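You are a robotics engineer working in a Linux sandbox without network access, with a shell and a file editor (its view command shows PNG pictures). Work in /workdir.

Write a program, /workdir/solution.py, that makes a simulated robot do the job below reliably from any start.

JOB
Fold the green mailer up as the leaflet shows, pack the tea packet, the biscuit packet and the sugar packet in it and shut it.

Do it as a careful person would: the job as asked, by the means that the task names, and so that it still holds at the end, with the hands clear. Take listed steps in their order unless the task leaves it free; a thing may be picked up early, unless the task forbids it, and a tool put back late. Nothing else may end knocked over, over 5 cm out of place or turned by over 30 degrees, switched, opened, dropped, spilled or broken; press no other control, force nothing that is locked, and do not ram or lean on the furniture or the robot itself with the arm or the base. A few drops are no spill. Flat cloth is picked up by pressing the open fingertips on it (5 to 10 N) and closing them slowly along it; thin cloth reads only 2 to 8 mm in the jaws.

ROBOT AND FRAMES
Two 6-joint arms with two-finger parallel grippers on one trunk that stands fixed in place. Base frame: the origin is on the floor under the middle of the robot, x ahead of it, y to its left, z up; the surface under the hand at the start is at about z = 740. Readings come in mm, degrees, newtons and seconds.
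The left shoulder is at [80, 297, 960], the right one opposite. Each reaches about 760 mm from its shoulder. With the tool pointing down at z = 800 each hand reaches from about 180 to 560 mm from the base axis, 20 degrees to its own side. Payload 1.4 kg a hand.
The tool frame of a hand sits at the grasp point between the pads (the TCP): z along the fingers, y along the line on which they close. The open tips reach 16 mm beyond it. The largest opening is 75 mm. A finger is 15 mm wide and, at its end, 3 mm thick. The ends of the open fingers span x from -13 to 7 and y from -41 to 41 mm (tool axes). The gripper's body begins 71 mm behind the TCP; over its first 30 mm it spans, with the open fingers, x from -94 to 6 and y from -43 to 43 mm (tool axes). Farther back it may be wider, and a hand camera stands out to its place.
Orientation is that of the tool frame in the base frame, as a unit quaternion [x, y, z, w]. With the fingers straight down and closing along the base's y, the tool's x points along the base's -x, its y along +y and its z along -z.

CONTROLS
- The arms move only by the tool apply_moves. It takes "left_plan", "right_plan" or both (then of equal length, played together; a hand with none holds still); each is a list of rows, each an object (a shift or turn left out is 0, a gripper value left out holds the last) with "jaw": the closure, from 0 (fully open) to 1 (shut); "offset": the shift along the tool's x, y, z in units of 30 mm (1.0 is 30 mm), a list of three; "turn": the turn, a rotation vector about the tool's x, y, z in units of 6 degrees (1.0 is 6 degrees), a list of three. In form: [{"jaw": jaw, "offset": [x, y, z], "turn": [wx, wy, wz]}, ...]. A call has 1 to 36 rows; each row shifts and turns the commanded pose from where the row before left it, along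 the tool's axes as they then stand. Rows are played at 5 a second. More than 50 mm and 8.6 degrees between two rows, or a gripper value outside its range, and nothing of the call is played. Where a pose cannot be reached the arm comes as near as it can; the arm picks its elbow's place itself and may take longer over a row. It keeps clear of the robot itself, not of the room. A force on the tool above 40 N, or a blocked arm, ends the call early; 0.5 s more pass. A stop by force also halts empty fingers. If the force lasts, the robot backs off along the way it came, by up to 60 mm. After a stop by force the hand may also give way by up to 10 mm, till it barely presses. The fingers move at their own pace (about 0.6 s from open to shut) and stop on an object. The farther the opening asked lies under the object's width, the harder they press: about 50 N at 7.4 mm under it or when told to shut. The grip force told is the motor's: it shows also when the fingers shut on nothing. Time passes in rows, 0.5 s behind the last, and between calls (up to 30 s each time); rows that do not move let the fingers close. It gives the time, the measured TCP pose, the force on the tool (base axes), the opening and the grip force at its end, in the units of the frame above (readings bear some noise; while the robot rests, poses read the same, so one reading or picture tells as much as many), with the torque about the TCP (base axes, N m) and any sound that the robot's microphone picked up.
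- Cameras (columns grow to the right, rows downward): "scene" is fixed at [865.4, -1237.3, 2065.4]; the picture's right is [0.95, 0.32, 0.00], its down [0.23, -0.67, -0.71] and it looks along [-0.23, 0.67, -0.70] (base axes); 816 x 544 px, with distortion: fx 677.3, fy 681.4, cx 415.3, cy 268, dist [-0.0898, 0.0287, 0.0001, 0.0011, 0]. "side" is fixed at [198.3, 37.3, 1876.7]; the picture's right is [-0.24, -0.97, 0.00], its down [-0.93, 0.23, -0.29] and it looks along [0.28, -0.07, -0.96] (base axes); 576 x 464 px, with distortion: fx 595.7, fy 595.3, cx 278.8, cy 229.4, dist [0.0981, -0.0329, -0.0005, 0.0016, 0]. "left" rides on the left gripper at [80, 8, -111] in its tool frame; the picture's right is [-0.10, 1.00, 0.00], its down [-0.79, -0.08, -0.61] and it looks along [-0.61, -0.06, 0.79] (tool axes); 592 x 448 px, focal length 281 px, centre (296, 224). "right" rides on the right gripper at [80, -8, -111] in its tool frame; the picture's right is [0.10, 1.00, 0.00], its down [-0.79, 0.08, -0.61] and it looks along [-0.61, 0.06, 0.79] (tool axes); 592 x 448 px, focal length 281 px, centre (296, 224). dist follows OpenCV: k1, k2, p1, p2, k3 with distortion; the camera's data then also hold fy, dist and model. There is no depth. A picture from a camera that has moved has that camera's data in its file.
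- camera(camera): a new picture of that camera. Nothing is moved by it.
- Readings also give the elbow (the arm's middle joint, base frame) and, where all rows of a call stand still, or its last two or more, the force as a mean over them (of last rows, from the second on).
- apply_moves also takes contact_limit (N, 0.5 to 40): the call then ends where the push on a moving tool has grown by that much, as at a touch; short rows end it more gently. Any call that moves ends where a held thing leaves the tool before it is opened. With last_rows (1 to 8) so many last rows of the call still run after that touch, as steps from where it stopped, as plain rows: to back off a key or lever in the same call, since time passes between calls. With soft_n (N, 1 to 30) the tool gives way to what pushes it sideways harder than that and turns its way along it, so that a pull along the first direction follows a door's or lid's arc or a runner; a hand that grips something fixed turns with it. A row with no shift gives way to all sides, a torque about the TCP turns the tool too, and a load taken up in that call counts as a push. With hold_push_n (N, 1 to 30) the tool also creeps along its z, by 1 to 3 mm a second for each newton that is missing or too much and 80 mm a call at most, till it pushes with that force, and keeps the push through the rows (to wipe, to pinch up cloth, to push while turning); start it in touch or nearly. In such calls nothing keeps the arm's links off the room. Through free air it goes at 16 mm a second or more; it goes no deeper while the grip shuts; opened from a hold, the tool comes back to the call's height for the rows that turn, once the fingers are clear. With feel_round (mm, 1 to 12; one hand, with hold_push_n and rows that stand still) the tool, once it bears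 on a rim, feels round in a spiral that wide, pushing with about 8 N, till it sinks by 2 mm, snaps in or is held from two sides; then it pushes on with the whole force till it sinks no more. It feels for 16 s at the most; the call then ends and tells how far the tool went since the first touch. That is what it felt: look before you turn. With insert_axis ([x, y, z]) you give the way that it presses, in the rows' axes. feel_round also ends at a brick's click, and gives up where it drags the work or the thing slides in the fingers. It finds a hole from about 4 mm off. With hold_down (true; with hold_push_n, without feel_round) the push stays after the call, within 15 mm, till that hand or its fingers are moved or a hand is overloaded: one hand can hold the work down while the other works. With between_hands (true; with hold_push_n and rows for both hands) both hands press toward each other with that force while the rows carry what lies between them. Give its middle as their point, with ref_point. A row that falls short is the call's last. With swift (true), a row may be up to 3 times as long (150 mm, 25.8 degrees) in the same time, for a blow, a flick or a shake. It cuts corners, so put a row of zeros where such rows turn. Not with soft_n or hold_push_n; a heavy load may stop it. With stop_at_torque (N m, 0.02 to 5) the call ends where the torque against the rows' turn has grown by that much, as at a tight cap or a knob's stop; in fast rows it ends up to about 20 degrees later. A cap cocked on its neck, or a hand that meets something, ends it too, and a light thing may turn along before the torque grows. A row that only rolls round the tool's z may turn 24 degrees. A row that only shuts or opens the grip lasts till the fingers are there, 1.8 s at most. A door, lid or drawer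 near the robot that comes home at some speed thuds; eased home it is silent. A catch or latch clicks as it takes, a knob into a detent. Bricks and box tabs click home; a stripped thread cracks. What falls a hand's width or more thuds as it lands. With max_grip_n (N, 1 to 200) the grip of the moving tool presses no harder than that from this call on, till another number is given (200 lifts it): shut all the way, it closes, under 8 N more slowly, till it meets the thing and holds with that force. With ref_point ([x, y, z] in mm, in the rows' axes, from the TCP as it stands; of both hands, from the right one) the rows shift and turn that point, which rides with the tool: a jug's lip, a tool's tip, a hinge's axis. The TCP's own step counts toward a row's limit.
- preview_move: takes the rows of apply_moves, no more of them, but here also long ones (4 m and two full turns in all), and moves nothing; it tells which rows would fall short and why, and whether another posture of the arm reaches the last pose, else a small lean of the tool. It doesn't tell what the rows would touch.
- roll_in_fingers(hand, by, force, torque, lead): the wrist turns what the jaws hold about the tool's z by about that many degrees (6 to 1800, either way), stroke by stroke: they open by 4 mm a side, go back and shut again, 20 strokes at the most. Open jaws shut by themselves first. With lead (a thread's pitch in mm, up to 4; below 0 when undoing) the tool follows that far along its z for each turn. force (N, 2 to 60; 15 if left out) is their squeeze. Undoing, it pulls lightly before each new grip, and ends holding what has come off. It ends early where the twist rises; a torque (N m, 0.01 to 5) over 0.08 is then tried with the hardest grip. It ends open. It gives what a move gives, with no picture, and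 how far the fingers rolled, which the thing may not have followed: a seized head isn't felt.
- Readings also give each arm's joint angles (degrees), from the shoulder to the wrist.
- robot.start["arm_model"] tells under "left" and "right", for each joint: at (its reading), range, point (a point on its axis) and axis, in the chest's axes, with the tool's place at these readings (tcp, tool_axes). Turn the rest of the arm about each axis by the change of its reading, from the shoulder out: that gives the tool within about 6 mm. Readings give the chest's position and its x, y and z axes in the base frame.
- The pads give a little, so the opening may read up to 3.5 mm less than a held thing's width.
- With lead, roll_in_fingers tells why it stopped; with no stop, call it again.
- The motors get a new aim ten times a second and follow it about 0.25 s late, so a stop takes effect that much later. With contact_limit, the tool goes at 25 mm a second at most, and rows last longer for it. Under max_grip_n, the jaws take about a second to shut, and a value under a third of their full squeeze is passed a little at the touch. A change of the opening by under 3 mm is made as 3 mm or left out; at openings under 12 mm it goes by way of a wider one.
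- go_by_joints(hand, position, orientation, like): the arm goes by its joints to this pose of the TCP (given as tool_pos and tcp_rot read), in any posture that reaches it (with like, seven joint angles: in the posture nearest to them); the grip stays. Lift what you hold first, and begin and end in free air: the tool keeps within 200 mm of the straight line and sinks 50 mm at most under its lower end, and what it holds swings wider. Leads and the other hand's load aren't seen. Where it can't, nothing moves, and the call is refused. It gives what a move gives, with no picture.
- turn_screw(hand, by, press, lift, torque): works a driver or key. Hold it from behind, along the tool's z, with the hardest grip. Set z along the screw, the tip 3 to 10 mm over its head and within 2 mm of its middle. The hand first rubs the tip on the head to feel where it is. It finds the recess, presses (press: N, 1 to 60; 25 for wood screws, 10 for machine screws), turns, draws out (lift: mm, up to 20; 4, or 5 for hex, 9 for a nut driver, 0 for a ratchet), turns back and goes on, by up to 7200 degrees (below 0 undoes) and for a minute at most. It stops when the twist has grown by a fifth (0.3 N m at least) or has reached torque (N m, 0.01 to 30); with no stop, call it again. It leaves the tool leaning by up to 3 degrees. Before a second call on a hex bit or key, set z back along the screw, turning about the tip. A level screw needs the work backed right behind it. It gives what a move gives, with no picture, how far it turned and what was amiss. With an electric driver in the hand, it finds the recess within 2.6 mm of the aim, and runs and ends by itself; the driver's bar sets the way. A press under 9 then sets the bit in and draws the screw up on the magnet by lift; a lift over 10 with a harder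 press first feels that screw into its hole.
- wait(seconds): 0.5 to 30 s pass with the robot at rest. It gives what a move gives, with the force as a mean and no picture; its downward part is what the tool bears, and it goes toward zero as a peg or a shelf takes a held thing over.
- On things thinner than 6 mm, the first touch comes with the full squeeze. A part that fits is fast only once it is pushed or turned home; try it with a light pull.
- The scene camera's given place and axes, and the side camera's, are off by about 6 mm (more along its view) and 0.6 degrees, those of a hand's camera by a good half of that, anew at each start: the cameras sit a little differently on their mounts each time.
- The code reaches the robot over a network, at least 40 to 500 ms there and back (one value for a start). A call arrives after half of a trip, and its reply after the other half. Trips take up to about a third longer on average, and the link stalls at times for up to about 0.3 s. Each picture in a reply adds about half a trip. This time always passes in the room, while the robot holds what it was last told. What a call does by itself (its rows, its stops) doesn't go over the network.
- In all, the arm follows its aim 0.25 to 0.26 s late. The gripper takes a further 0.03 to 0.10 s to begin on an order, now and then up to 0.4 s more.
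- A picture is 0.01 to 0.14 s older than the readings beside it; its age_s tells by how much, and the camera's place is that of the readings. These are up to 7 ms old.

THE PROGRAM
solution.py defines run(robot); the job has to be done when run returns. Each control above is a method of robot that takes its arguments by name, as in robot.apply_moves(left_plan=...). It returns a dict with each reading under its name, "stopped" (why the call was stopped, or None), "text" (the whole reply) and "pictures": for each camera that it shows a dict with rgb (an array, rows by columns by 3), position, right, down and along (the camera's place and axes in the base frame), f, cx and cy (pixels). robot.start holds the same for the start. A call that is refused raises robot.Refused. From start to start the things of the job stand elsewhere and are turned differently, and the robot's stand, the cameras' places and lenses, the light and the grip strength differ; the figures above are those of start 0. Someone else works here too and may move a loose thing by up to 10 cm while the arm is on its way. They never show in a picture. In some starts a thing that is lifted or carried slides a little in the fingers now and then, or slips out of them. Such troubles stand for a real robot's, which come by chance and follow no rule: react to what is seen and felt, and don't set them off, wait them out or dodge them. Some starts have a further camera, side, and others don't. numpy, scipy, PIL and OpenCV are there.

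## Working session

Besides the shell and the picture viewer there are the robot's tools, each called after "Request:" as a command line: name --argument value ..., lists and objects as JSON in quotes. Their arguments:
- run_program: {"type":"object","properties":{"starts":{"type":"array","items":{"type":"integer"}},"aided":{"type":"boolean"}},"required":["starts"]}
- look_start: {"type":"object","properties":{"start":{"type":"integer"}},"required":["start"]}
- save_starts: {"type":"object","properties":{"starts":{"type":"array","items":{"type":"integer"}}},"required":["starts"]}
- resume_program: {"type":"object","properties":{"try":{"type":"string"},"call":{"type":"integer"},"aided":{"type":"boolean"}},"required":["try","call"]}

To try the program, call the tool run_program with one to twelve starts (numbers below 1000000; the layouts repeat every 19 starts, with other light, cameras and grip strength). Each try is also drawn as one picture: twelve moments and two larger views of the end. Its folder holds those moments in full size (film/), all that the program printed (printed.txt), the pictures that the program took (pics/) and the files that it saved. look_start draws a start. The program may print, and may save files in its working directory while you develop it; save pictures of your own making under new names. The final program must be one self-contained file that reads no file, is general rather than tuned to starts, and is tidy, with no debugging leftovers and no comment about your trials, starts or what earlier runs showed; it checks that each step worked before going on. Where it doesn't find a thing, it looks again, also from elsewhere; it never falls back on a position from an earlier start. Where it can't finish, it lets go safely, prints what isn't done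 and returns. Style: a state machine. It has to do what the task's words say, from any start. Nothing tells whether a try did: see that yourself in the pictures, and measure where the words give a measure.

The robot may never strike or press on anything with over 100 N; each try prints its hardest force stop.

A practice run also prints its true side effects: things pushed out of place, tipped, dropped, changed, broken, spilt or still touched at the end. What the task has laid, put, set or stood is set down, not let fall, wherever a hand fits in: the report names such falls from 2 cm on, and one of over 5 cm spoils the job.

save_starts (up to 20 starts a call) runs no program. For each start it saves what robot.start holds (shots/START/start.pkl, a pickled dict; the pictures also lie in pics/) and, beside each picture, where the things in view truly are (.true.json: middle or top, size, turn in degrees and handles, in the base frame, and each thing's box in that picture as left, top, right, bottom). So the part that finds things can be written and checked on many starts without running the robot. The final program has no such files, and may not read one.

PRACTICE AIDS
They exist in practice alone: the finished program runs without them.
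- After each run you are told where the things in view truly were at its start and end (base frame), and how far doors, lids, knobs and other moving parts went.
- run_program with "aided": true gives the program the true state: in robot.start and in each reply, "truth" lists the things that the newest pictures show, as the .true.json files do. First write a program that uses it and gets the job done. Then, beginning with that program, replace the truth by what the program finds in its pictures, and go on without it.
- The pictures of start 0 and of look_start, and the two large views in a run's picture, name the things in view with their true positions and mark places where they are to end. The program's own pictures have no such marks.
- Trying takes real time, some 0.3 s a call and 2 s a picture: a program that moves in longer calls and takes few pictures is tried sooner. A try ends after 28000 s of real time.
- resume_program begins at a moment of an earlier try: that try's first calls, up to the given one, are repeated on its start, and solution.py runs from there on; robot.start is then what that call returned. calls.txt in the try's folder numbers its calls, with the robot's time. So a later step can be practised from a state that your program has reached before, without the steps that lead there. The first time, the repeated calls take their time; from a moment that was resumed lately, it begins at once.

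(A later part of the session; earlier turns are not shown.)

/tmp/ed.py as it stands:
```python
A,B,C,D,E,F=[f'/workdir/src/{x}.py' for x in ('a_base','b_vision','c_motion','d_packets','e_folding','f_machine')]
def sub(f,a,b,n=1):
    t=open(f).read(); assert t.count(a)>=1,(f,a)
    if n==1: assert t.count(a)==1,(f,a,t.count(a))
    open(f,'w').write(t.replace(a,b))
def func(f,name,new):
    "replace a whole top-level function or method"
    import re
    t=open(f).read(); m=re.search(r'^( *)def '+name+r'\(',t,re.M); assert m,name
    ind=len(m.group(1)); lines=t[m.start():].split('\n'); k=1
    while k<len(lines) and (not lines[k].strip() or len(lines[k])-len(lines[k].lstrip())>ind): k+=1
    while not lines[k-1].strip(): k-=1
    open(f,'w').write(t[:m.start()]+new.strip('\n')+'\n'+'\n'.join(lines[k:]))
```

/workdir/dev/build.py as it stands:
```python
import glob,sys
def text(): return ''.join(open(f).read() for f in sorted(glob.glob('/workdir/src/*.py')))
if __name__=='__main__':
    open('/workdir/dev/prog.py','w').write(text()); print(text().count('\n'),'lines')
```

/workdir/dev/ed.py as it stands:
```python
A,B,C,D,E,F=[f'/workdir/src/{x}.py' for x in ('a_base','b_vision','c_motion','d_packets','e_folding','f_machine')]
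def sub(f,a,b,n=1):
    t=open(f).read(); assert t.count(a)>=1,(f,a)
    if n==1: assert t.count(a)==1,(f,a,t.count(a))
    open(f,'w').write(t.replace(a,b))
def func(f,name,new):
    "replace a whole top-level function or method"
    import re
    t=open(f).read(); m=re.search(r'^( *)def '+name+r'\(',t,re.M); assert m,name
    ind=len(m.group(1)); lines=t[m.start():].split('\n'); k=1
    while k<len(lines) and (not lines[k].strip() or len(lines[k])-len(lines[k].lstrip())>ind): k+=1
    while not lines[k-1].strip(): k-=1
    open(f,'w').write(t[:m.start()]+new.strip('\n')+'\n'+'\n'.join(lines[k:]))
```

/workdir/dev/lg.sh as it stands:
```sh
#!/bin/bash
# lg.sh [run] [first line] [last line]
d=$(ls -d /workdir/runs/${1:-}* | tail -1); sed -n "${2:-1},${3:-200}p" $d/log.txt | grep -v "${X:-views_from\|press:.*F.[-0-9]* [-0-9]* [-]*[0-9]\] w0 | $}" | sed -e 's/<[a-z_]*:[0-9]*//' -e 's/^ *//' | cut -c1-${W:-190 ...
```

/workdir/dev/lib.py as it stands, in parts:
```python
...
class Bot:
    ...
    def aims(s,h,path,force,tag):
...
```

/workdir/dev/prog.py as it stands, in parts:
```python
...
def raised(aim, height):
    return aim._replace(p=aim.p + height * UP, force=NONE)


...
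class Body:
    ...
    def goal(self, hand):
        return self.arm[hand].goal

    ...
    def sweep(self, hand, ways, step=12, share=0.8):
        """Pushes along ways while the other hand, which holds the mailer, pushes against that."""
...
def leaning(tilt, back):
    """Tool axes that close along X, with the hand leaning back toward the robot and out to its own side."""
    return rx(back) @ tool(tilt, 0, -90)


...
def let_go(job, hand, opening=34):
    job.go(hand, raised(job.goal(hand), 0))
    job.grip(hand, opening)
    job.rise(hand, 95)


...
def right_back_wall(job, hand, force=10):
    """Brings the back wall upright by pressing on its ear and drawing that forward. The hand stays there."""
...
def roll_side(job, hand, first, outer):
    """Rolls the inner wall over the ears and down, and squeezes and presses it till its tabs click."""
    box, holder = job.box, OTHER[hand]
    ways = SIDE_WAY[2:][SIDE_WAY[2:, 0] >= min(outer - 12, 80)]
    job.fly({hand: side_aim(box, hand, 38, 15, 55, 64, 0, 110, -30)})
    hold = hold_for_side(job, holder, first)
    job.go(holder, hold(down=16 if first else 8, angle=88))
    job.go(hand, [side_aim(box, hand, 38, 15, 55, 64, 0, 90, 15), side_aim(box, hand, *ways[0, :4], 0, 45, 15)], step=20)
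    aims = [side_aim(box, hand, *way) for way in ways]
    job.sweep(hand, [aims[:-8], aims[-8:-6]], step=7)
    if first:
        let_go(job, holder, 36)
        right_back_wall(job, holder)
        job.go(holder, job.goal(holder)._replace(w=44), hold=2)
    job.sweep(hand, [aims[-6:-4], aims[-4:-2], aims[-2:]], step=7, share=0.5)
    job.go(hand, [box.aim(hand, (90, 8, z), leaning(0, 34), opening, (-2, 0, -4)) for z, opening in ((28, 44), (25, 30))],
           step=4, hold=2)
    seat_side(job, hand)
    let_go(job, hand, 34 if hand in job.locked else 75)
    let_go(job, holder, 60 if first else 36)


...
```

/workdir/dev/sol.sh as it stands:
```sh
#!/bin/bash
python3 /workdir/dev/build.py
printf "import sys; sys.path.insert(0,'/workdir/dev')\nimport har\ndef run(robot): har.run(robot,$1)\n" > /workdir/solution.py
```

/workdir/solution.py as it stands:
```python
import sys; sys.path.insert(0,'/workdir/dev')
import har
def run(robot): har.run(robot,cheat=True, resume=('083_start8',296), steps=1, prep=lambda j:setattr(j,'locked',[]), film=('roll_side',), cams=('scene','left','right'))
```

```bash
cd /workdir; W=210 dev/lg.sh 087 8 60
```

```text
307 wait 0.5 w64.3,2.3 | fron=89 LFear=85 back=82 box(415,15,742,-90,1)
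309 roll_side:1527  r at[44 -57 44] e[-1 3 0] F[0 1 19] w2.3 g35 | 
313 roll_side:1528  l at[218 15 50] e[1 -2 -2] F[0 0 1] w64.3 g0 | LBear=76
317 roll_side:1530  l at[119 11 104] e[-2 -6 -4] F[1 4 -1] w64.3 g0 r at[43 -57 44] e[-2 3 1] F[1 -1 17] w2.3 g35 | LFear=90 Lrim=3 Loute=90 LBear=89
321 roll_side:1530  l at[93 7 93] e[6 -7 -9] F[3 -1 0] w64.0 g0 r at[43 -58 44] e[-2 2 0] F[1 -1 18] w2.3 g35 | Linne=13 Lrim=44 LBear=93
325 let_go:1405  r at[45 -59 44] e[0 1 1] F[1 -1 -3] w2.3 g35 | 
329 grip:855  r at[44 -61 44] e[-1 -1 0] F[-1 2 -2] w36.3 g0 | Linne=10 back=77 box(414,11,741,-90,0)
331 rise:866  r at[45 -58 101] e[0 2 6] F[1 -2 -1] w36.3 g0 | box(414,9,741,-90,0)
332 right_back_wall:1514  r at[72 4 99] e[0 2 -1] F[-1 0 2] w60.3 g0 | Linne=9
336 right_back_wall:1515  r at[71 8 85] e[-1 0 -1] F[1 -2 1] w60.3 g0 | Lrim=42 box(414,7,741,-90,0)
340 right_back_wall:1517  r at[70 11 73] e[-2 3 3] F[1 -3 14] w59.8 g0 | 
344 right_back_wall:1518  r at[70 -10 65] e[-2 -5 -3] F[0 0 7] w60.3 g0 | LBear=90 Lwing=-2 RBear=69
348 roll_side:1534  r at[71 -12 63] e[-1 -7 -5] F[-1 2 6] w44.1 g0 | fron=92 RFear=81
352 roll_side:1535  l at[82 5 82] e[-6 -6 1] F[2 -2 3] w64.3 g1 r at[71 -12 62] e[-1 -7 -6] F[0 -1 6] w44.3 g1 | Linne=12 Lrim=66
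356 roll_side:1535  l at[66 17 75] e[-16 8 17] F[5 -5 10] w64.3 g0 r at[76 -10 57] e[4 -5 -11] F[1 -1 4] w44.1 g0 | Linne=23 Lrim=69 back=91 box(424,-10,741,-94,0)
360 roll_side:1535  l at[44 36 75] e[-42 30 42] F[5 -6 16] w55.6 g0 r at[76 -9 56] e[4 -4 -12] F[1 0 2] w44.1 g0 | box(438,-27,741,-104,0)
364 roll_side:1536  l at[40 52 76] e[-50 44 51] F[0 -2 14] w29.8 g1 | Linne=19 Lrim=73 box(441,-27,741,-106,0)
368 seat_side:1549  l at[50 56 79] e[-40 48 54] F[-1 -1 7] w29.8 g1 | 
372 grip:855  l at[107 0 17] e[17 -8 -8] F[1 0 1] w7.8 g0 | fron=88 Linne=9 LFear=85 Lrim=42 Loute=51 LBear=83 back=85 box(426,-57,741,-99,0)
374 seat_side:1554  l at[100 -6 7] e[10 -14 -14] F[2 -2 8] w7.6 g0 | Loute=52 back=84
378 seat_side:1554  l at[97 -5 7] e[7 -13 -14] F[0 1 12] w7.8 g0 | 
382 seat_side:1554  l at[95 -5 7] e[5 -13 -14] F[1 0 16] w7.8 g0 | 
386 seat_side:1554  l at[96 -6 4] e[6 -14 -17] F[1 0 23] w7.6 g0 | 
390 seat_side:1554  l at[95 -7 2] e[5 -15 -19] F[0 -1 28] w7.6 g0 | 
! 394 left hand out of reach, approached as far as the arm can: row 2 (row 2: the arm would meet the robot's body; short by 7.0 mm and 1.0 degrees)
396 seat_side:1554  l at[101 -8 6] e[0 0 0] F[3 -3 8] w7.6 g0 | 
side_walls: a pose was out of reach
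402 back_off:1867  l at[113 -9 8] e[11 -1 0] F[2 0 2] w32.5 g0 r at[79 -14 52] e[0 0 0] F[0 -1 0] w69.3 g0 | fron=81 LFear=83 box(425,-60,741,-99,0)
403 back_off:1868  l at[104 -41 58] e[3 -2 -1] F[-1 2 -2] w32.8 g0 r at[129 -20 86] e[1 -1 0] F[-2 -1 -1] w69.3 g0 | Loute=50
LOOK 1.0s 406 conf 0.93 box (424.0, -60.0, 741.0, -99.0, 0) err [-5.9 -5.5] 0.2 | fron=80 back?=83 Loute?=50 Lrim=41 Linne=9 LFear?=83 LBear?=82 RFear=80 RBear=68 Rwing=-22
END 406 t 695 19:00:46 {'find the flat mailer': 1, 'put the tea packet aside': 1, 'put the biscuit packet aside': 1, 'put the sugar packet aside': 1, 'move the blank into place': 2, 'measure the arms against th
```

```bash
cd /workdir; cat > /tmp/e1.py <<'E'
import sys; sys.path.insert(0,'/workdir/dev')
from ed import *
sub(E,'''    if first:
        let_go(job, holder, 36)
        right_back_wall(job, holder)
        job.go(holder, job.goal(holder)._replace(w=44), hold=2)
    job.sweep(hand, [aims[-6:-4], aims[-4:-2], aims[-2:]], step=7, share=0.5)
    job.go(hand, [box.aim(hand, (90, 8, z), leaning(0, 34), opening, (-2, 0, -4)) for z, opening in ((28, 44), (25, 30))],
           step=4, hold=2)
''','''    job.sweep(hand, [aims[-6:-4], aims[-4:-2], aims[-2:]], step=7, share=0.5)
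    job.go(hand, astride(job, hand, 52, 6), step=4, hold=2)
    if first:
        let_go(job, holder, 36)
        right_back_wall(job, holder)
        job.go(holder, job.goal(holder)._replace(w=48), hold=2)
''')
func(E,'seat_side','''def astride(job, hand, opening, force):
    """The aim at which the outer finger lies on a side wall and the palm presses on its rim."""
    return job.box.aim(hand, (95 - opening / 2, 8, 21), leaning(0, 34), opening, force * np.array([-0.02, 0.1, -1]))


def seat_side(job, hand):
    """Holds a side wall lightly together and presses on its rim with the palm till both tabs click."""
    job.clicks = 0
    job.go(hand, astride(job, hand, 52, 20), hold=2)
    job.go(hand, astride(job, hand, 42, 20), hold=2)
    job.go(hand, astride(job, hand, 32, 20), hold=2)
    job.go(hand, astride(job, hand, 24, 20), hold=2)
    job.go(hand, raised(astride(job, hand, 24, 0), 2), hold=2)
    job.go(hand, raised(astride(job, hand, 7.5, 0), 2), hold=4)
    for force in (8, 16, 22, 28, 33, 37, 41):
        if job.clicks >= 2:
            break
        job.go(hand, astride(job, hand, 7.5, force), hold=2)
    if job.clicks >= 2:
        job.locked.append(hand)
''')
E
python3 /tmp/e1.py; dev/sol.sh "cheat=True, resume=('083_start8',296), steps=1, prep=lambda j:setattr(j,'locked',[])"
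```

```text
1895 lines
```

Request:
resume_program --try "083_start8" --call 296 --aided true

```text
start 8: the program ran to its end; ended at 706 s after 53 calls; force stops 0; side effects: none; picture: runs/088_start8/film.png
truly, at the start (base frame, mm): green mailer middle [398.0, 77.0, 741.0], turned -67.0 degrees; tea packet middle [440.0, 499.0, 748.0], turned -164.0 degrees; green mailer inside top [402.0, 78.0, 743.0], turned -67.0 degrees; biscuit packet middle [335.0, 408.0, 748.0], turned 163.0 degrees; sugar packet middle [503.0, -230.0, 748.0], turned -144.0 degrees; green mailer front wall middle [311.0, 39.0, 741.0], turned to -0.0 degrees (shut 90.0, open 0.0); green mailer right front ear middle [358.0, -67.0, 741.0], turned to -0.0 degrees (shut 90.0, open 0.0); green mailer left inner wall middle [315.0, 269.0, 741.0], turned to 0.0 degrees (shut 90.0, open 0.0); green mailer left front ear middle [266.0, 146.0, 741.0], turned to -0.0 degrees (shut 90.0, open 0.0); green mailer left wall top middle [331.0, 233.0, 741.0], turned to 0.0 degrees (shut 90.0, open 0.0); green mailer right outer wall middle [450.0, -43.0, 741.0], turned to -0.0 degrees (shut 90.0, open 0.0); green mailer left outer wall middle [347.0, 196.0, 741.0], turned to -0.0 degrees (shut 90.0, open 0.0); green mailer right wall top middle [465.0, -79.0, 741.0], turned to 0.0 degrees (shut 90.0, open 0.0); green mailer left back ear middle [438.0, 221.0, 741.0], turned to 0.0 degrees (shut 90.0, open 0.0); green mailer right inner wall middle [481.0, -115.0, 741.0], turned to 0.0 degrees (shut 90.0, open 0.0); green mailer back wall middle [486.0, 115.0, 741.0], turned to -0.0 degrees (shut 90.0, open 0.0)
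truly, at the end (base frame, mm): green mailer middle [418.0, 10.0, 741.0], turned -90.0 degrees; tea packet middle [523.0, 452.0, 748.0], turned -179.0 degrees; green mailer inside top [422.0, 10.0, 743.0], turned -90.0 degrees; biscuit packet middle [368.0, 454.0, 748.0], turned -180.0 degrees; sugar packet middle [519.0, -409.0, 748.0], turned 179.0 degrees; green mailer left lid wing middle [475.0, 119.0, 872.0], turned to 0.1 degrees (shut 90.0, open 0.0); green mailer left wall top middle [419.0, 101.0, 815.0], turned to 80.3 degrees (shut 90.0, open 0.0); green mailer right lid wing middle [484.0, -97.0, 872.0], turned to -22.4 degrees (shut 90.0, open 0.0); green mailer left front ear middle [386.0, 101.0, 777.0], turned to 89.5 degrees (shut 90.0, open 0.0); green mailer right front ear middle [384.0, -82.0, 777.0], turned to 84.2 degrees (shut 90.0, open 0.0); green mailer left outer wall middle [419.0, 104.0, 778.0], turned to 89.7 degrees (shut 90.0, open 0.0); green mailer left inner wall middle [419.0, 97.0, 780.0], turned to 99.1 degrees (shut 90.0, open 0.0); green mailer right inner wall middle [416.0, -199.0, 743.0], turned to 0.4 degrees (shut 90.0, open 0.0); green mailer right wall top middle [417.0, -159.0, 742.0], turned to 0.5 degrees (shut 90.0, open 0.0); green mailer right outer wall middle [417.0, -120.0, 742.0], turned to 0.2 degrees (shut 90.0, open 0.0); green mailer left back ear middle [451.0, 100.0, 776.0], turned to 89.5 degrees (shut 90.0, open 0.0)
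truly, parts that move: green mailer front wall turns from 90 (shut) to 0 (open) degrees: -0 at the start, -0 to 89.9 on the way, 89.7 at the end; green mailer right front ear turns from 90 (shut) to 0 (open) degrees: -0 at the start, -0 to 85.8 on the way, 84.2 at the end; green mailer left inner wall turns from 90 (shut) to 0 (open) degrees: 0 at the start, 0 to 110.6 on the way, 99.1 at the end; green mailer left front ear turns from 90 (shut) to 0 (open) degrees: -0 at the start, -0 to 90.1 on the way, 89.5 at the end; green mailer left wall top turns from 90 (shut) to 0 (open) degrees: 0 at the start, 0 to 94.2 on the way, 80.3 at the end; green mailer right outer wall turns from 90 (shut) to 0 (open) degrees: -0 at the start, -0 to 0.3 on the way, 0.2 at the end; green mailer left outer wall turns from 90 (shut) to 0 (open) degrees: -0 at the start, -0 to 90.4 on the way, 89.7 at the end; green mailer right wall top turns from 90 (shut) to 0 (open) degrees: 0 at the start, 0 to 0.7 on the way, 0.5 at the end
```

```bash
cd /workdir; W=210 dev/lg.sh 088 12 60
```

```text
309 roll_side:1530  l at[94 6 93] e[7 -7 -9] F[3 0 0] w64.0 g0 r at[42 -58 45] e[-3 3 1] F[3 -1 16] w2.3 g35 | Linne=13 Lrim=43 Loute=90 LBear=92
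310 roll_side:1531  l at[89 4 79] e[0 -7 -2] F[4 -3 5] w64.3 g0 r at[42 -57 45] e[-3 3 2] F[0 0 17] w2.3 g35 | Linne=23 Lrim=63 LBear=95
311 roll_side:1531  l at[71 2 58] e[-11 -7 0] F[1 -3 2] w64.3 g0 r at[42 -57 45] e[-3 3 2] F[1 0 16] w2.3 g35 | Linne=48 Lrim=67 Loute=89 LBear=92
312 roll_side:1531  l at[69 0 33] e[-17 -6 0] F[2 -2 2] w56.3 g1 r at[41 -58 45] e[-4 3 2] F[2 0 16] w2.3 g35 | Linne=78 Lrim=62 LBear=89
313 roll_side:1532  l at[68 1 19] e[-1 -7 -2] F[3 -4 7] w53.5 g3 | Linne=85 Lrim=59 back=79
314 let_go:1405  r at[44 -59 44] e[-1 2 1] F[1 0 0] w2.3 g35 | 
315 grip:855  r at[44 -61 45] e[-1 -1 1] F[0 0 -2] w36.3 g0 | 
317 rise:866  r at[45 -57 101] e[0 4 6] F[0 -1 -1] w36.3 g0 | 
318 right_back_wall:1514  r at[73 4 99] e[1 2 -1] F[1 1 1] w60.3 g0 | 
319 right_back_wall:1515  r at[70 7 84] e[-2 -1 -2] F[0 -2 1] w60.3 g0 | 
321 right_back_wall:1517  r at[69 11 77] e[-3 3 7] F[1 -2 14] w60.1 g0 | Lrim=61 RBear=78
322 right_back_wall:1518  r at[66 9 76] e[-6 14 8] F[1 1 9] w60.3 g0 | Linne=83 Lrim=62 RBear=81
323 roll_side:1536  r at[70 -7 67] e[-2 -2 -1] F[0 2 7] w48.1 g0 | Linne=79 Lrim=66 back=91 RBear=75
324 seat_side:1550  l at[64 4 16] e[-5 -4 -5] F[-1 2 17] w53.1 g0 | Linne=64 Lrim=81
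325 seat_side:1551  l at[67 6 17] e[-7 -2 -4] F[-3 0 17] w42.0 g0 | Lrim=91
326 seat_side:1552  l at[71 6 16] e[-8 -2 -5] F[-3 1 16] w32.1 g0 | Linne=67 Lrim=94
327 seat_side:1553  l at[74 6 17] e[-9 -2 -4] F[-1 1 15] w25.0 g14 | Linne=80 Lrim=86
! 328 stopped in row 8 (left hand): the held thing left the tool; the commanded pose is now the measured one
331 seat_side:1554  r at[72 -7 66] e[0 -2 -2] F[1 0 11] w47.9 g0 | Linne=92 Lrim=76
332 seat_side:1554  l at[80 6 21] e[-3 -2 -2] F[0 0 -2] w24.1 g1 | Linne=89 Lrim=79
332 seat_side:1554  l at[80 6 21] e[-3 -2 -2] F[0 0 -2] w24.1 g1 | 
333 seat_side:1555  l at[88 8 21] e[-3 0 -2] F[-4 1 0] w8.8 g18 | RFear=86 Linne=111 Lrim=69 Loute=90 RBear=78 box(416,11,742,-91,0)
334 seat_side:1559  l at[84 8 19] e[-7 0 -2] F[-2 0 11] w8.8 g17 | 
335 seat_side:1559  l at[82 9 18] e[-9 1 -3] F[-1 -2 15] w8.8 g17 | 
336 seat_side:1559  l at[81 9 17] e[-11 1 -4] F[-3 -2 19] w9.0 g18 | Linne=106 Lrim=74
337 seat_side:1559  l at[79 9 16] e[-12 1 -5] F[-2 -1 22] w9.0 g18 | Linne=102 Lrim=79
! 338 heard: click, click
338 seat_side:1559  l at[79 8 12] e[-12 0 -9] F[-3 -1 25] w9.0 g18 | Linne=100 Lrim=80
339 let_go:1405  l at[88 8 20] e[-3 0 -1] F[-1 0 0] w9.0 g18 | 
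340 grip:855  l at[92 6 20] e[0 -2 -1] F[0 0 -1] w34.0 g0 | 
342 rise:866  l at[93 6 95] e[2 -2 0] F[0 -1 -1] w34.0 g0 | 
343 let_go:1405  r at[71 -7 69] e[-1 -2 1] F[-1 0 -2] w48.1 g0 | RFear=84 RBear=75
344 grip:855  r at[71 -6 69] e[-1 -1 1] F[0 -1 -1] w60.1 g0 | box(418,10,741,-90,0)
346 rise:866  r at[73 -3 98] e[1 2 3] F[-1 0 -1] w60.1 g0 | RBear=74
LOOK 1.0s 349 conf 0.92 box (418.0, 10.0, 741.0, -90.0, 0) err [-5.3 -4.7] -0.5 | fron?=90 back?=91 Loute=90 Lrim=80(-6) Linne=99(-45) LFear=90 LBear=90 RFear=84 RBear?=74 Rwing=-22
END 349 t 706 19:05:47 {'find the flat mailer': 1, 'put the tea packet aside': 1, 'put the biscuit packet aside': 1, 'put the sugar packet aside': 1, 'move the blank into place': 2, 'measure the arms against th
```

```bash
cd /workdir; cat src/b_vision.py
```

```text
# ---------------------------------------------------------------- pictures

LENS_AXES = np.array([[0.0975, 0.9952, 0], [-0.7870, 0.0771, -0.6122], [-0.6093, 0.0597, 0.7907]]).T
FINGER_SECTIONS = ((16, -4.5, 2), (-11, -28, 9), (-32, -48, 20), (-58, -92, 27))  # z, lowest x, thickness


def mount(hand):
    """The hand camera's nominal place and axes in the tool frame."""
    mirror = np.diag([1.0, -SIDE[hand], 1])
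    return np.array([80.3, 8 * SIDE[hand], -111.4]), mirror @ LENS_AXES @ np.diag([-SIDE[hand], 1.0, 1])


def corners(xs, ys, zs):
    return np.array([(x, y, z) for x in xs for y in ys for z in zs], float)


def finger(side, opening):
    """The corners of a finger in the tool frame, four for each section from its tip on."""
    return np.vstack([corners((x, 6.5), (side * opening / 2, side * (opening / 2 + thick)), (z,))
                      for z, x, thick in FINGER_SECTIONS])


def fill(image, points, value):
    hull = cv2.convexHull(np.round(np.clip(points, -5000, 5000) * 16).astype(np.int32))
    cv2.fillConvexPoly(image, hull, value, shift=4)


class View:
    """A picture with its colour maps and the camera's place."""

    def __init__(self, picture, hand=None, opening=0):
        self.picture, self.hand, self.opening = picture, hand, opening
        self.eye = np.array(picture['position'], float)
        self.axes = Rotation.from_matrix(np.array([picture[k] for k in ('right', 'down', 'along')]).T).as_matrix()
        self.rgb = cv2.GaussianBlur(np.asarray(picture['rgb'], np.float32), (0, 0), 0.7)
        self.excess, self.total = self.rgb[..., 1] - self.rgb[..., 0], self.rgb.sum(2) + 20
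        self.free = np.zeros(self.total.shape, np.uint8)
        self.free[2:-2, 2:-2] = 1
        if hand:
            place, axes = mount(hand)
            gripper = Frame(self.eye - self.axes @ axes.T @ place, self.axes @ axes.T)
            self.q = inverse(hand, gripper.origin, gripper.axes)[0]
            self.mask_gripper(gripper)
        green = (self.excess > 0.06 * self.total) & (self.rgb[..., 1] > self.rgb[..., 2])
        self.votes = (np.where(green, 1, np.where(self.total > 170, -1, -0.3)) * self.free)[::2, ::2].astype(np.float32)

    def mask_gripper(self, gripper):
        hidden = np.zeros_like(self.free)
        fill(hidden, self.project(gripper.to_room(corners((-94, 6), (-52, 52), (-58, -85)))), 1)
        for side in (1, -1):
            fill(hidden, self.project(gripper.to_room(finger(side, self.opening))), 1)
        self.free[cv2.dilate(hidden, cv2.getStructuringElement(cv2.MORPH_ELLIPSE, (29, 29))) > 0] = 0

    def correct(self, errors):
        """Places a hand camera, given the errors of its arm and its mount."""
        self.chain = true_chain(self.hand, self.q, errors)
        place, axes = mount(self.hand)
        self.eye = self.chain.p + self.chain.R @ (place + errors[LENS_SHIFT])
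        self.axes = self.chain.R @ turned(errors[LENS_TURN]) @ axes

    def project(self, points):
        local = (points - self.eye) @ self.axes
        xy = local[..., :2] / np.maximum(local[..., 2:], 1)
        if self.picture.get('dist') is not None:
            square = np.minimum((xy ** 2).sum(-1, keepdims=True), 1)
            xy = xy * (1 + self.picture['dist'][0] * square + self.picture['dist'][1] * square ** 2)
        f = self.picture['f']
        return xy * [f, self.picture.get('fy', f)] + [self.picture['cx'], self.picture['cy']]

    def at_height(self, pixel, z):
        """Where a pixel's ray meets a level plane."""
        ray = self.axes @ [*(pixel - [self.picture['cx'], self.picture['cy']]), self.picture['f']]
        return self.eye + ray * (z - self.eye[2]) / min(ray[2], -1e-3)

    @staticmethod
    def sample(image, pixels):
        pixels = pixels.astype(np.float32).reshape(len(pixels), -1, 2)
        return cv2.remap(image, pixels[..., 0], pixels[..., 1], cv2.INTER_LINEAR) if len(pixels) else pixels[..., 0]


# ---------------------------------------------------------------- the mailer's edges in a picture

EDGE_STEP = 5.0


def edge_tables():
    """Points along all panels' outlines with their outward normals, and each panel's sides as half planes."""
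    points, normals, owners = [], [], []
    planes = np.zeros((len(PANELS), 12, 3))
    planes[..., 2] = -1e3
    for index, panel in enumerate(PANELS.values()):
        for k, (a, b) in enumerate(zip(panel.outline, np.roll(panel.outline, -1, 0))):
            normal, count = np.array([b[1] - a[1], a[0] - b[0]]) / norm(b - a), max(1, round(norm(b - a) / EDGE_STEP))
            planes[index, k] = *normal, -normal @ a
            points += [[*(a + (b - a) * (i + 0.5) / count), 0] for i in range(count)]
            normals += [[*normal, 0]] * count
            owners += [index] * count
    beyond = np.array(points) + 0.3 * np.array(normals) + UP
    within = (planes @ beyond.T < 0).all(1)
    return np.array(points), np.array(normals), np.array(owners), np.where(within.any(0), within.argmax(0), -1), planes


def hangs_on(name, crease):
    return name is not None and (name == crease or hangs_on(PANELS[name].parent, crease))


EDGE_POINT, EDGE_NORMAL, EDGE_OWNER, EDGE_NEIGHBOUR, PANEL_SIDES = edge_tables()
MOVED_BY = np.array([[hangs_on(name, crease) for crease in CREASES] for name in PANELS])
Edges = namedtuple('Edges', 'point pixel across owner clear size')


class Shape:
    """The mailer at a place with given crease angles."""

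    def __init__(self, box, angles):
        self.frames = fold(angles, box)
        self.origins = np.array([frame.origin for frame in self.frames.values()])
        self.axes = np.array([frame.axes for frame in self.frames.values()])

    def crossings(self, eye, points, margin):
        """For each panel and point, where the ray to the point (at 1) crosses that panel."""
        start = ((eye - self.origins)[:, None] @ self.axes)
        ray = (points - eye) @ self.axes
        along = (CARD / 2 - start[..., 2]) / (ray[..., 2] + 1e-9)
        hit = start + along[..., None] * ray
        hit[..., 2] = 1
        return np.where((PANEL_SIDES @ hit.transpose(0, 2, 1) < margin).all(1) & (along > 0), along, np.inf)

    def distance(self, points):
        """How far each point is from the nearest card."""
        local = (points - self.origins[:, None]) @ self.axes
        off_plane = np.abs(local[..., 2] - CARD / 2)
        local[..., 2] = 1
        return np.hypot(off_plane, (PANEL_SIDES @ local.transpose(0, 2, 1)).max(1).clip(0)).min(0) - CARD / 2

    def edges(self, view):
        """The visible borders of the faces; clear ones have the room or a brown cut edge beside them."""
        axes, origins = self.axes[EDGE_OWNER], self.origins[EDGE_OWNER]
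        upper = ((view.eye - origins) * axes[..., 2]).sum(1) > CARD / 2
        point = origins + (axes @ (EDGE_POINT + np.outer(upper * CARD, UP))[..., None])[..., 0]
        outward = (axes @ EDGE_NORMAL[..., None])[..., 0]
        pixel = view.project(point)
        tangent = view.project(point + np.cross(axes[..., 2], outward)) - pixel
        across = tangent[:, ::-1] * [1, -1] / (norm(tangent)[:, None] + 1e-9)
        spread = ((view.project(point + outward) - pixel) * across).sum(1)
        across *= np.sign(spread)[:, None]
        cut_width = ((view.project(point - axes[..., 2] * np.where(upper, CARD, -CARD)[:, None]) - pixel) * across).sum(1)
        creased = EDGE_NEIGHBOUR >= 0
        level = creased & ((self.axes[EDGE_NEIGHBOUR, :, 2] * axes[..., 2]).sum(1) > cs(35))
        keep = np.flatnonzero(~level & (np.abs(spread) > 0.08) & (view.sample(view.free, pixel)[:, 0] > 0))
        pixel_out = (outward / np.maximum(np.abs(spread), 0.3)[:, None])[keep]
        ahead = self.crossings(view.eye, point[keep] - 2 * pixel_out, 1.5)
        beside = self.crossings(view.eye, point[keep] + 4.5 * pixel_out, 0.5)
        ahead[EDGE_OWNER[keep], np.arange(len(keep))] = np.inf
        alone = np.isinf(beside).all(0)
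        seen = (ahead.min(0) > 1) & (alone | creased[keep] | (beside.min(0) > 1.02) | (cut_width[keep] > 1))
        clear = (alone | (~creased & (cut_width > 1))[keep])[seen]
        keep = keep[seen]
        return Edges(point[keep], pixel[keep], across[keep], EDGE_OWNER[keep], clear, norm(tangent[keep]) * EDGE_STEP)

    def overlap(self, view):
        """Green pixels less other pixels within the silhouette."""
        mask = np.zeros(view.votes.shape, np.uint8)
        for name, frame in self.frames.items():
            outline = PANELS[name].outline
            fill(mask, view.project(frame.to_room(np.c_[outline, np.full(len(outline), CARD / 2)])) / 2, 1)
        return 4 * cv2.mean(view.votes, mask)[0] * cv2.countNonZero(mask)

    def support(self, view, reach):
        """Pixels of border that the picture confirms, less those that it denies."""
        edges = self.edges(view)
        strength = match(view, edges, reach)[1]
        return (edges.size * np.where(edges.clear, strength - 0.45, 0.6 * (strength - 0.35))).sum()


def match(view, edges, reach):
    """For each edge point, the offset (pixels) to the best border within reach and its strength from 0 to 1."""
    steps = np.arange(-int(reach) - 4, int(reach) + 5.0)
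    pixels = edges.pixel[:, None] + steps[:, None] * edges.across[:, None]
    excess, total = view.sample(view.excess, pixels), view.sample(view.total, pixels)

    def at(profile, shift):
        return profile[:, 3 + shift:len(steps) - 3 + shift]

    chroma = excess / np.maximum(total, 1)
    inner = np.maximum(at(chroma, -2), at(chroma, -3))
    outer = np.minimum.reduce([at(chroma, k) for k in (1, 2, 3)])
    fall = (at(excess, -1) - at(excess, 1)) / np.maximum(at(excess, -3), 10) * (outer < 0.6 * inner)
    shade = np.abs(np.log(np.maximum(at(total, 1), 1) / np.maximum(at(total, -1), 1))) * (outer > 0.05)
    response = np.maximum(fall / 0.45, shade / 0.16 * ~edges.clear[:, None]) * (inner > 0.065)
    before, here, after = response[:, :-2], response[:, 1:-1], response[:, 2:]
    offsets = steps[4:-4] + 0.5 * (before - after) / np.minimum(before - 2 * here + after, -1e-6)
    strength = np.minimum(here, 1) * (here >= before) * (here >= after) * (view.sample(view.free, pixels)[:, 4:-4] > 0)
    strength *= np.exp(-0.5 * (np.clip(offsets, -99, 99) / reach) ** 2)
    best = np.arange(len(strength)), strength.argmax(1)
    return np.clip(offsets[best], -reach - 1, reach + 1), strength[best]


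# ---------------------------------------------------------------- estimating the mailer's state and the arms' errors

POSTURE_SPREAD = np.array([0.05, 0.06, 0.06, 0.17, 0.2, 0.17])  # joint errors that differ for each picture
EDGE_NOISE, TIP_NOISE = 1.6, 0.5  # pixels


def twists(pivots, axes):
    """Per degree about each axis, the velocity of the point at the origin and the angular velocity."""
    spin = np.radians(axes)
    return np.hstack([np.cross(pivots, spin), spin])


def shifts(axes):
    return np.hstack([axes, np.zeros_like(axes)])


def first_knowledge(hand):
    """The inverse covariance of an arm's errors. They nearly cancel at the TCP in the middle of the working area."""
    chain = forward(hand, inverse(hand, *ROOM.aim(hand, (200, 370, 130), (0, 0, 0))[:2])[0])
    at_tcp = np.hstack([np.radians(np.cross(chain.axes, chain.p - chain.pivots)).T, np.eye(3), np.zeros((3, 6))])
    return np.diag(ARM_SPREAD ** -2.0) + at_tcp.T @ at_tcp / 4 ** 2


class Tracker:
    """What is known of the mailer's place and creases, and of the errors in the arms and their cameras."""

    def __init__(self):
        self.errors = np.zeros((len(HANDS), len(ARM_SPREAD)))
        self.knowledge = block_diag(*map(first_knowledge, HANDS))
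        self.box = None
        self.angles = dict.fromkeys(CREASES, 0.0)
        self.doubt = dict.fromkeys(CREASES, 0.0)
        self.confirmed = 0.0

    def place(self, view):
        if view.hand:
            view.correct(self.errors[HANDS.index(view.hand)])
        return view

    def sight_fingertips(self, views):
        """Learns how a camera sits on its hand from where the dark, open fingertips are in its pictures."""
        view, arm, count = views[0], HANDS.index(views[0].hand), len(ARM_SPREAD)
        light = np.log(np.max([each.total for each in views], 0))

        def pixels(side, errors):
            view.correct(errors)
            return view.project(Frame(view.chain.p, view.chain.R).to_room(finger(side, view.opening + 1)[:8]))

        for side in (1, -1):
            outline, shape = pixels(side, self.errors[arm]), np.zeros((4 * 36, 4 * 44), np.float32)
            x, y = np.round(outline[2]).astype(int) - [22, 10]
            fill(shape, 4 * (outline - [x, y]) + 1.5, 1)
            kernel = cv2.GaussianBlur(shape, (0, 0), 9) - cv2.GaussianBlur(shape, (0, 0), 4)
            patch = cv2.resize(light[y - 16:y + 52, x - 16:x + 60], None, fx=4, fy=4)
            offset = np.array(cv2.minMaxLoc(cv2.matchTemplate(patch, kernel, cv2.TM_CCOEFF))[3]) / 4 - 16
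            rows = np.zeros((2, 2, count))
            rows[:, arm] = np.array([pixels(side, self.errors[arm] + unit)[2] - outline[2] for unit in np.eye(count)]).T
            rows = rows.reshape(2, -1) / TIP_NOISE
            self.knowledge = self.knowledge + rows.T @ rows
            self.errors = self.errors + np.linalg.solve(self.knowledge, rows.T @ offset / TIP_NOISE).reshape(2, -1)

    def search(self, views, starts, step):
        """Slides and turns the mailer from each starting place till its silhouette covers the most green."""
        def climb(box, step):
            def score(frame):
                shape = Shape(frame, self.angles)
                return sum(shape.overlap(view) for view in views)

            best = score(box)
            while step > 2:
                middle = box.to_room([0, 40, 0])
                trials = [Frame(middle + shift + rz(turn) @ (box.origin - middle), rz(turn) @ box.axes)
                          for shift, turn in (((s * step * x, s * step * y, 0), s * step * t / 3)
                                              for x, y, t in np.eye(3) for s in (1, -1))]
                scores = [score(trial) for trial in trials]
                if max(scores) > best:
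                    best, box = max(scores), trials[int(np.argmax(scores))]
                else:
                    step /= 2
            return best, box

        self.box = max((climb(box, step) for box in starts), key=lambda result: result[0])[1]

    def refine(self, views, reaches, spreads, tipping=0.15):
        """Fits the model's edges to the pictures. Gives the arms' errors and what is then known of them."""
        sizes = [len(ARM_SPREAD)] * 2 + [6, len(CREASES)] + [6] * len(views)
        left, right, body, creases, *postures = np.split(np.arange(sum(sizes)), np.cumsum(sizes)[:-1])
        spread = np.concatenate([[30, 30, 0.4, tipping, tipping, 10], [spreads.get(name, 0.3) for name in CREASES],
                                 np.tile(POSTURE_SPREAD, len(views))])
        prior, x = block_diag(self.knowledge, np.diag(spread ** -2.0)), np.zeros(sum(sizes))
        level, angles = on_table(*self.box.origin[:2], self.box.yaw), np.array(list(self.angles.values()))
        for reach in reaches:
            shape, normal, gradient, found, expected = Shape(self.box, self.angles), prior.copy(), -prior @ x, 0, 0
            for view, posture in zip(views, postures):
                arm = left if view.hand == L else right
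                view.correct(self.errors.ravel()[arm] + x[arm] + np.r_[x[posture], np.zeros(9)])
                edges = shape.edges(view)
                offset, strength = match(view, edges, reach)
                rows = np.zeros((len(offset), len(x)))
                rows[:, np.r_[arm, body, creases]] = self.sensitivity(view, shape, edges)
                rows[:, posture] = rows[:, arm[JOINTS]]
                weight = (strength > 0.35) * strength * np.where(edges.clear, 1, 0.35) / EDGE_NOISE ** 2
                weight /= 1 + (offset / (0.4 * reach)) ** 2
                normal += rows.T @ (rows * weight[:, None])
                gradient += rows.T @ (weight * offset)
                found += (edges.clear & (strength > 0.5)).sum()
                expected += edges.clear.sum()
            covariance = np.linalg.inv(normal)
            x += covariance @ gradient
            self.box = Frame(level.origin + x[body[:3]], turned(x[body[3:]]) @ level.axes)
            self.angles = dict(zip(CREASES, angles + x[creases]))
        self.doubt = dict(zip(CREASES, np.sqrt(np.diag(covariance))[creases]))
        self.confirmed = found / max(expected, 40)
        return self.errors + x[np.array([left, right])], np.linalg.inv(covariance[:body[0], :body[0]])

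    @staticmethod
    def sensitivity(view, shape, edges):
        """How far each edge point moves across its edge per unit of each arm error and each mailer variable."""
        slope = np.stack([((view.project(edges.point + 0.1 * axis) - edges.pixel) * edges.across).sum(1) / 0.1
                          for axis in np.eye(3)], 1)
        wrench = np.hstack([slope, np.cross(edges.point, slope)])
        chain, frames = view.chain, [shape.frames[name] for name in CREASES]
        arm = np.vstack([twists(chain.pivots, chain.axes), shifts(np.eye(3)), shifts(chain.R.T),
                         twists(view.eye, chain.R.T)])
        body = np.vstack([shifts(np.eye(3)), twists(shape.origins[0], np.eye(3))])
        hinges = twists([frame.to_room([*PANELS[name].pivot, CARD / 2]) for name, frame in zip(CREASES, frames)],
                        [frame.axes @ [*PANELS[name].axis, 0] for name, frame in zip(CREASES, frames)])
        return np.hstack([-wrench @ arm.T, wrench @ body.T, wrench @ hinges.T * MOVED_BY[edges.owner]])

    def find_blank(self, views):
        """Looks for the flat blank anywhere on the table. Tells whether its outline was found."""
        points = np.array([view.at_height(2.0 * pixel[::-1], TABLE) for view in views
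                           for pixel in np.argwhere(view.votes > 0)[::23]]).reshape(-1, 3)
        points = points[(np.abs(points[:, :2] - [420, 0]) < [330, 450]).all(1)]
        if len(points) < 30:
            return False
        middle = np.median(points, 0)
        self.search(views, [Frame(middle - rz(yaw) @ [0, 70, 0], rz(yaw)) for yaw in range(0, 360, 45)], 40)
        return True

    def follow(self, views, choices):
        """Finds the mailer near where it was. Each of the choices lists angles that some creases may now have."""
        def score(angles):
            shape = Shape(self.box, {**self.angles, **angles})
            return sum(shape.support(view, 3) + 0.15 * shape.overlap(view) for view in views)

        spreads = {name: 5 if abs(angle) > 8 else 2 for name, angle in self.angles.items()}
        loose = {**spreads, **{name: 15 for options in choices for name in options[0]}}
        self.search(views, [self.box], 12)
        self.refine(views, (14, 10, 7, 5, 4), loose)
        for reaches in ((8, 6, 4, 3), (4, 3, 2, 2)):
            for options in choices:
                self.angles.update(max([{}] + options, key=score))
            self.refine(views, reaches, spreads)

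    def calibrate(self, views):
        """Learns the arms' errors from pictures of the flat blank. Tells whether the pictures confirm the fit."""
        learnt = self.refine(views, (40, 40, 30, 30, 22, 22, 16, 16, 12, 8, 6, 4, 3, 2, 2), {})
        if self.confirmed > 0.7:
            self.errors, self.knowledge = learnt
        return self.confirmed > 0.7


# ---------------------------------------------------------------- finding packets

WRAPPERS = {'tea': (47, 10, 0.55), 'biscuit': (4, 13, 0.45), 'sugar': (219, 25, 0.2)}  # hue, its range, saturation
Packet = namedtuple('Packet', 'centre yaw misfit')


def packet_corners(name, centre, yaw):
    half = np.array(PACKETS[name]) / 2
    return corners(*zip(-half, half)) @ rz(yaw).T + centre


def coloured(view, name):
    hue, saturation, value = cv2.split(cv2.cvtColor(view.rgb / 255, cv2.COLOR_RGB2HSV))
    middle, span, least = WRAPPERS[name]
    return ((np.abs(wrap(hue - middle)) < span) & (saturation > least) & (value > 0.1)) * view.free


def outside(hull_points, pixels):
    """Signed distance of pixels from the convex hull of some points."""
    hull = hull_points[cv2.convexHull(hull_points.astype(np.float32), returnPoints=False)[:, 0]]
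    side = np.roll(hull, -1, 0) - hull
    normal = side[:, ::-1] * [1, -1] / (norm(side)[:, None] + 1e-9)
    return (pixels @ normal.T - (hull * normal).sum(1)).max(1)


def find_packet(view, name, floor=TABLE):
    """The packet that lies flat at this height, from the outline of its coloured wrapper, or None."""
    mask = coloured(view, name)
    count, labels = cv2.connectedComponents(cv2.dilate(mask, np.ones((5, 5), np.uint8)))
    sizes = np.bincount(labels[mask > 0], minlength=count)
    z = floor + PACKETS[name][2] / 2
    found = []
    for label in np.argsort(-sizes)[:4]:
        if sizes[label] < 30:
            break
        blob = np.zeros_like(mask)
        fill(blob, np.argwhere((labels == label) & (mask > 0))[:, ::-1], 1)
        border = cv2.findContours(blob, cv2.RETR_EXTERNAL, cv2.CHAIN_APPROX_NONE)[0][0][:, 0].astype(float)
        start = view.at_height(border.mean(0), z)
        if not (100 < start[0] < 850 and abs(start[1]) < 700):
            continue
        border = border[view.sample(cv2.erode(view.free, np.ones((7, 7), np.uint8)), border)[:, 0] > 0]
        if len(border) < 20:
            continue

        def misfit(x):
            return outside(view.project(packet_corners(name, [*x[:2], z], x[2])), border) + 0.5

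        best = min((least_squares(misfit, [*start[:2], yaw], loss='soft_l1', max_nfev=25) for yaw in (0, 45, 90, 135)),
                   key=lambda result: result.cost)
        outline = view.project(packet_corners(name, [*best.x[:2], z], best.x[2]))
        area = cv2.contourArea(cv2.convexHull(outline.astype(np.float32)))
        error = np.abs(best.fun).mean() * norm(start - view.eye) / view.picture['f']
        if blob.sum() > 0.7 * area and error < 2.5:
            found.append(Packet(np.array([*best.x[:2], z]), best.x[2], error))
    return min(found, key=lambda packet: packet.misfit, default=None)
```

```bash
cd /workdir; cat src/d_packets.py; cat dev/vw.py
```

```text
# ---------------------------------------------------------------- handling packets

GRASP_TILT = 27
Grasp = namedtuple('Grasp', 'hand yaw tilt lean room merit')


def leaning(tilt, back):
    """Tool axes that close along X, with the hand leaning back toward the robot and out to its own side."""
    return rx(back) @ tool(tilt, 0, -90)


def ease(hand, aims):
    """The least room that these aims leave: degrees to a joint's limit, or mm to the table or the robot's trunk."""
    centres, radii = np.vstack([aim.p + BODY_BALLS[:, :3] @ aim.R.T for aim in aims]), np.tile(BODY_BALLS[:, 3], len(aims))
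    gaps = np.minimum(centres[:, 2] - TABLE, from_trunk(centres))
    return min(min(inverse(hand, aim.p, aim.R)[1] for aim in aims), (gaps - radii).min() - 8)


def grasp_at(name, centre, yaw, tilt, lean):
    """The aim that straddles a packet across its width."""
    axes, opening = rz(yaw) @ rx(lean) @ ry(tilt) @ np.diag([1.0, -1, -1]), min(75, PACKETS[name][1] + 22)
    tip = np.array([*centre[:2], centre[2] - PACKETS[name][2] / 2 + 2 + clearance(axes, opening)])
    return Aim(tip - axes @ TIP, axes, opening, NONE)


def grasp_room(hand, aim):
    return ease(hand, [aim, raised(aim, 28), drawn_back(raised(aim, 10), 85)])


def grasps(name, packet, tilts=(GRASP_TILT,), leans=(0,)):
    """The grasps that are within easy reach, the easiest first."""
    options = []
    for hand in HANDS:
        for style in corners((packet.yaw, packet.yaw + 180), tilts, leans):
            room = grasp_room(hand, grasp_at(name, packet.centre, *style))
            merit = min(room, 15) - 0.1 * abs(style[1]) - 0.6 * abs(style[2]) + 0.02 * SIDE[hand] * packet.centre[1]
            if room > 3:
                options.append(Grasp(hand, *style, room, merit))
    return sorted(options, key=lambda grasp: -grasp.merit)


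def note_packets(job, views, names):
    """Notes where these packets lie on the table, each from the nearest camera that shows it."""
    for name in names:
        job.packets.pop(name, None)
        found = [(norm(packet.centre - view.eye) * (1 + packet.misfit), packet) for view in views
                 for packet in [find_packet(view, name)] if packet]
        if found:
            job.packets[name] = min(found, key=lambda pair: pair[0])[1]


def seek_packets(job, names):
    """Looks over the table for these packets, from one place after another."""
    for pose in SURVEY + CALIBRATION[:1]:
        note_packets(job, job.views_from(pose), names)
        names = [name for name in names if name not in job.packets]
        if not names:
            return
    note_packets(job, [job.view(camera) for camera in job.robot.start['pictures'] if camera not in HANDS], names)
    if any(name not in job.packets for name in names):
        raise GiveUp(f'cannot find the {names[0]} packet')


def pick(job, name, grasp):
    """Takes a packet after a look from just above it. Gives its grasp, or None if the packet was not there."""
    hand, known = grasp.hand, job.packets[name]
    above = drawn_back(raised(grasp_at(name, known.centre, *grasp[1:4]), 10), 85)
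    job.fly({hand: above, OTHER[hand]: ROOM.aim(OTHER[hand], *REST)}, hold=2)
    note_packets(job, [job.view(hand)], [name])
    packet = job.packets.get(name)
    if not packet or norm(packet.centre - known.centre) > 20 or abs(wrap(packet.yaw - known.yaw, 180)) > 12:
        return None
    del job.packets[name]
    grasp = grasp._replace(yaw=grasp.yaw + wrap(packet.yaw - grasp.yaw, 180))
    aim = grasp_at(name, packet.centre, *grasp[1:4])
    job.go(hand, [drawn_back(raised(aim, 25), 10), raised(aim, 25)])
    job.settle(hand)
    job.go(hand, aim, step=10, hold=1)
    if job.miss(hand)[2] < 8 and abs(job.grip(hand, 0, 20) - PACKETS[name][1]) < 6:
        return grasp
    job.grip(hand, 75)
    job.rise(hand, 50)
    return None


def hook(job, name, spot):
    """Draws a packet that is too far away for a grasp toward a spot, with the shut fingertips behind it."""
    packet = job.packets.pop(name)
    hand = L if packet.centre[1] > 0 else R
    pull = spot - packet.centre
    way = pull / norm(pull)
    behind = packet.centre - way * (28 - ((packet_corners(name, NONE, packet.yaw)) @ way).min())
    out = behind - shoulder(hand)
    options = []
    for tilt, roll in corners((15, 30, 42), (0, -45, 45, -90, 90), (0,))[:, :2]:
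        axes = tool(tilt, np.degrees(np.arctan2(-out[1], -out[0])), roll)
        start = Aim(np.array([*behind[:2], TABLE + 5 + clearance(axes)]) - axes @ TIP, axes, 0, NONE)
        aims = [raised(start, 60), start, start._replace(p=start.p + way * min(norm(pull) + 25, 130))]
        options.append((min(ease(hand, aims), 10) - 0.05 * tilt, aims))
    above, start, end = max(options, key=lambda option: option[0])[1]
    job.fly({hand: above})
    job.go(hand, [start, end], step=12)
    job.go(hand, [end._replace(p=end.p - 15 * way), raised(end._replace(p=end.p - 15 * way), 60)])


def parked(name, packet):
    """Whether a packet lies out of the way of the folding, leaves room for another, and can be taken for packing."""
    x, y = packet.centre[:2]
    return (y > 425 or y < -385) and (300 < x < 410 or x > 490) and any(way.room > 6 for way in grasps(name, packet))


def parking_spots(job, name):
    """The freest spots beside the working area, each with its merit."""
    here = job.packets[name].centre
    others = [packet.centre[:2] for other, packet in job.packets.items() if other != name]
    mailer = Shape(job.box, job.tracker.angles)
    spots = corners((360, 385, 515, 540), (450, 490, 530) if here[1] > 0 else (-410, -450), (here[2],))

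    def merit(spot):
        gap = min([mailer.distance(spot[None])[0] + 30] + [norm((spot[:2] - other) * [0.85, 1]) for other in others])
        return min(gap, 120) - 0.03 * norm(spot - here) - 0.05 * abs(spot[1])

    spots = [(merit(spot), spot) for spot in spots if parked(name, Packet(spot, 0, 0))]
    return sorted(spots, key=lambda pair: -pair[0])[:5]


def park(job, name):
    """Carries a packet low over the table to a free spot, and lays it about lengthwise away from the robot."""
    packet, spots, options = job.packets[name], parking_spots(job, name), []
    for grasp in grasps(name, packet, range(-40, 41, 10), (0, -8, 8))[:24]:
        start = raised(grasp_at(name, packet.centre, *grasp[1:4]), 26)
        for merit, spot in spots:
            for yaw in (0, 180, 30, -30, 150, 210, 60, -60, 120, 240):
                end = grasp_at(name, spot, yaw, grasp.tilt, grasp.lean)
                if grasp_room(grasp.hand, end) > 4 and ease(grasp.hand, between(start, raised(end, 26), 999, 30)) > 4:
                    options.append((merit + 0.3 * grasp.merit - 0.1 * abs(wrap(yaw, 180)), grasp, end))
    if not options:
        return hook(job, name, spots[0][1])
    grasp, end = max(options, key=lambda option: option[0])[1:]
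    if not pick(job, name, grasp):
        return None
    hand, held = grasp.hand, end._replace(w=0)
    job.go(hand, [raised(job.goal(hand), 26), raised(held, 26), raised(held, 10), held], step=30, turn=8, again=0)
    job.grip(hand, end.w)
    job.go(hand, [raised(end, 25), drawn_back(raised(end, 10), 85)], step=40, hold=2)
    return note_packets(job, [job.view(hand)], [name])


def pack(job, name, grasp):
    """Lays a packet on the middle of the floor, or on the packets that are there."""
    if not pick(job, name, grasp):
        return
    hand = grasp.hand
    box, level = job.box, CARD + sum(PACKETS[other][2] for other in job.packed)
    attitude, opening = leaning(0, GRASP_TILT), PACKETS[name][1] + 10

    def at(x, y, z, opening=0):
        return box.aim(hand, (x, y, z + 2 + clearance(attitude)), attitude, opening)

    job.move({hand: [raised(job.goal(hand), 20), at(300, 0, 30), at(190, -10, 92), at(60, -5, 92), at(0, 3, 90)]},
             step=30, turn=8, again=0)
    job.settle(hand)
    job.view(hand)
    job.move({hand: [at(0, 3, level + 12), at(0, 3, level - 1)]}, step=9, hold=1, again=0)
    job.grip(hand, opening)
    job.go(hand, [at(0, 0, 100, opening), at(0, -25, 140, opening)], step=30, hold=2)
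    job.view(hand)
    job.packed.append(name)
import sys,glob,pickle,copy,numpy as np
sys.path.insert(0,'/workdir/dev')
import build; open('/workdir/dev/prog.py','w').write(build.text())
import prog as P
from prog import *
np.set_printoptions(precision=1,suppress=True,linewidth=220)
def rd(run,start): return glob.glob(f'/workdir/runs/{run:03d}_start{start}')[0]
def load(d,a=0,b=9999):
    out=[]
    for f in sorted(glob.glob(d+'/v*.pkl')):
        n=int(f[-8:-4])
        if a<=n<=b:
            x=pickle.load(open(f,'rb')); v=View(x['pic'],x['cam'],x['w']) if x['cam'] in HANDS else View(x['pic']); v.meta=x; v.n=n; out.append(v)
    return out
def draw(v,shape,scale=1):
    im=cv2.resize(np.ascontiguousarray(v.picture['rgb']),None,fx=scale,fy=scale,interpolation=cv2.INTER_CUBIC); e=shape.edges(v)
    for p,c in zip(e.pixel,e.clear): cv2.circle(im,tuple(np.round((p+.5)*scale-.5).astype(int).tolist()),1,(255,0,0) if c else (0,80,255),-1)
    return im
def sheet(ims,cols=2,out='/workdir/tmp/a.png'):
    h,w=ims[0].shape[:2]; W=np.zeros((h*((len(ims)+cols-1)//cols),w*cols,3),np.uint8)
    for i,im in enumerate(ims): W[i//cols*h:i//cols*h+h,i%cols*w:i%cols*w+w]=im
    cv2.imwrite(out,W[...,::-1])
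```

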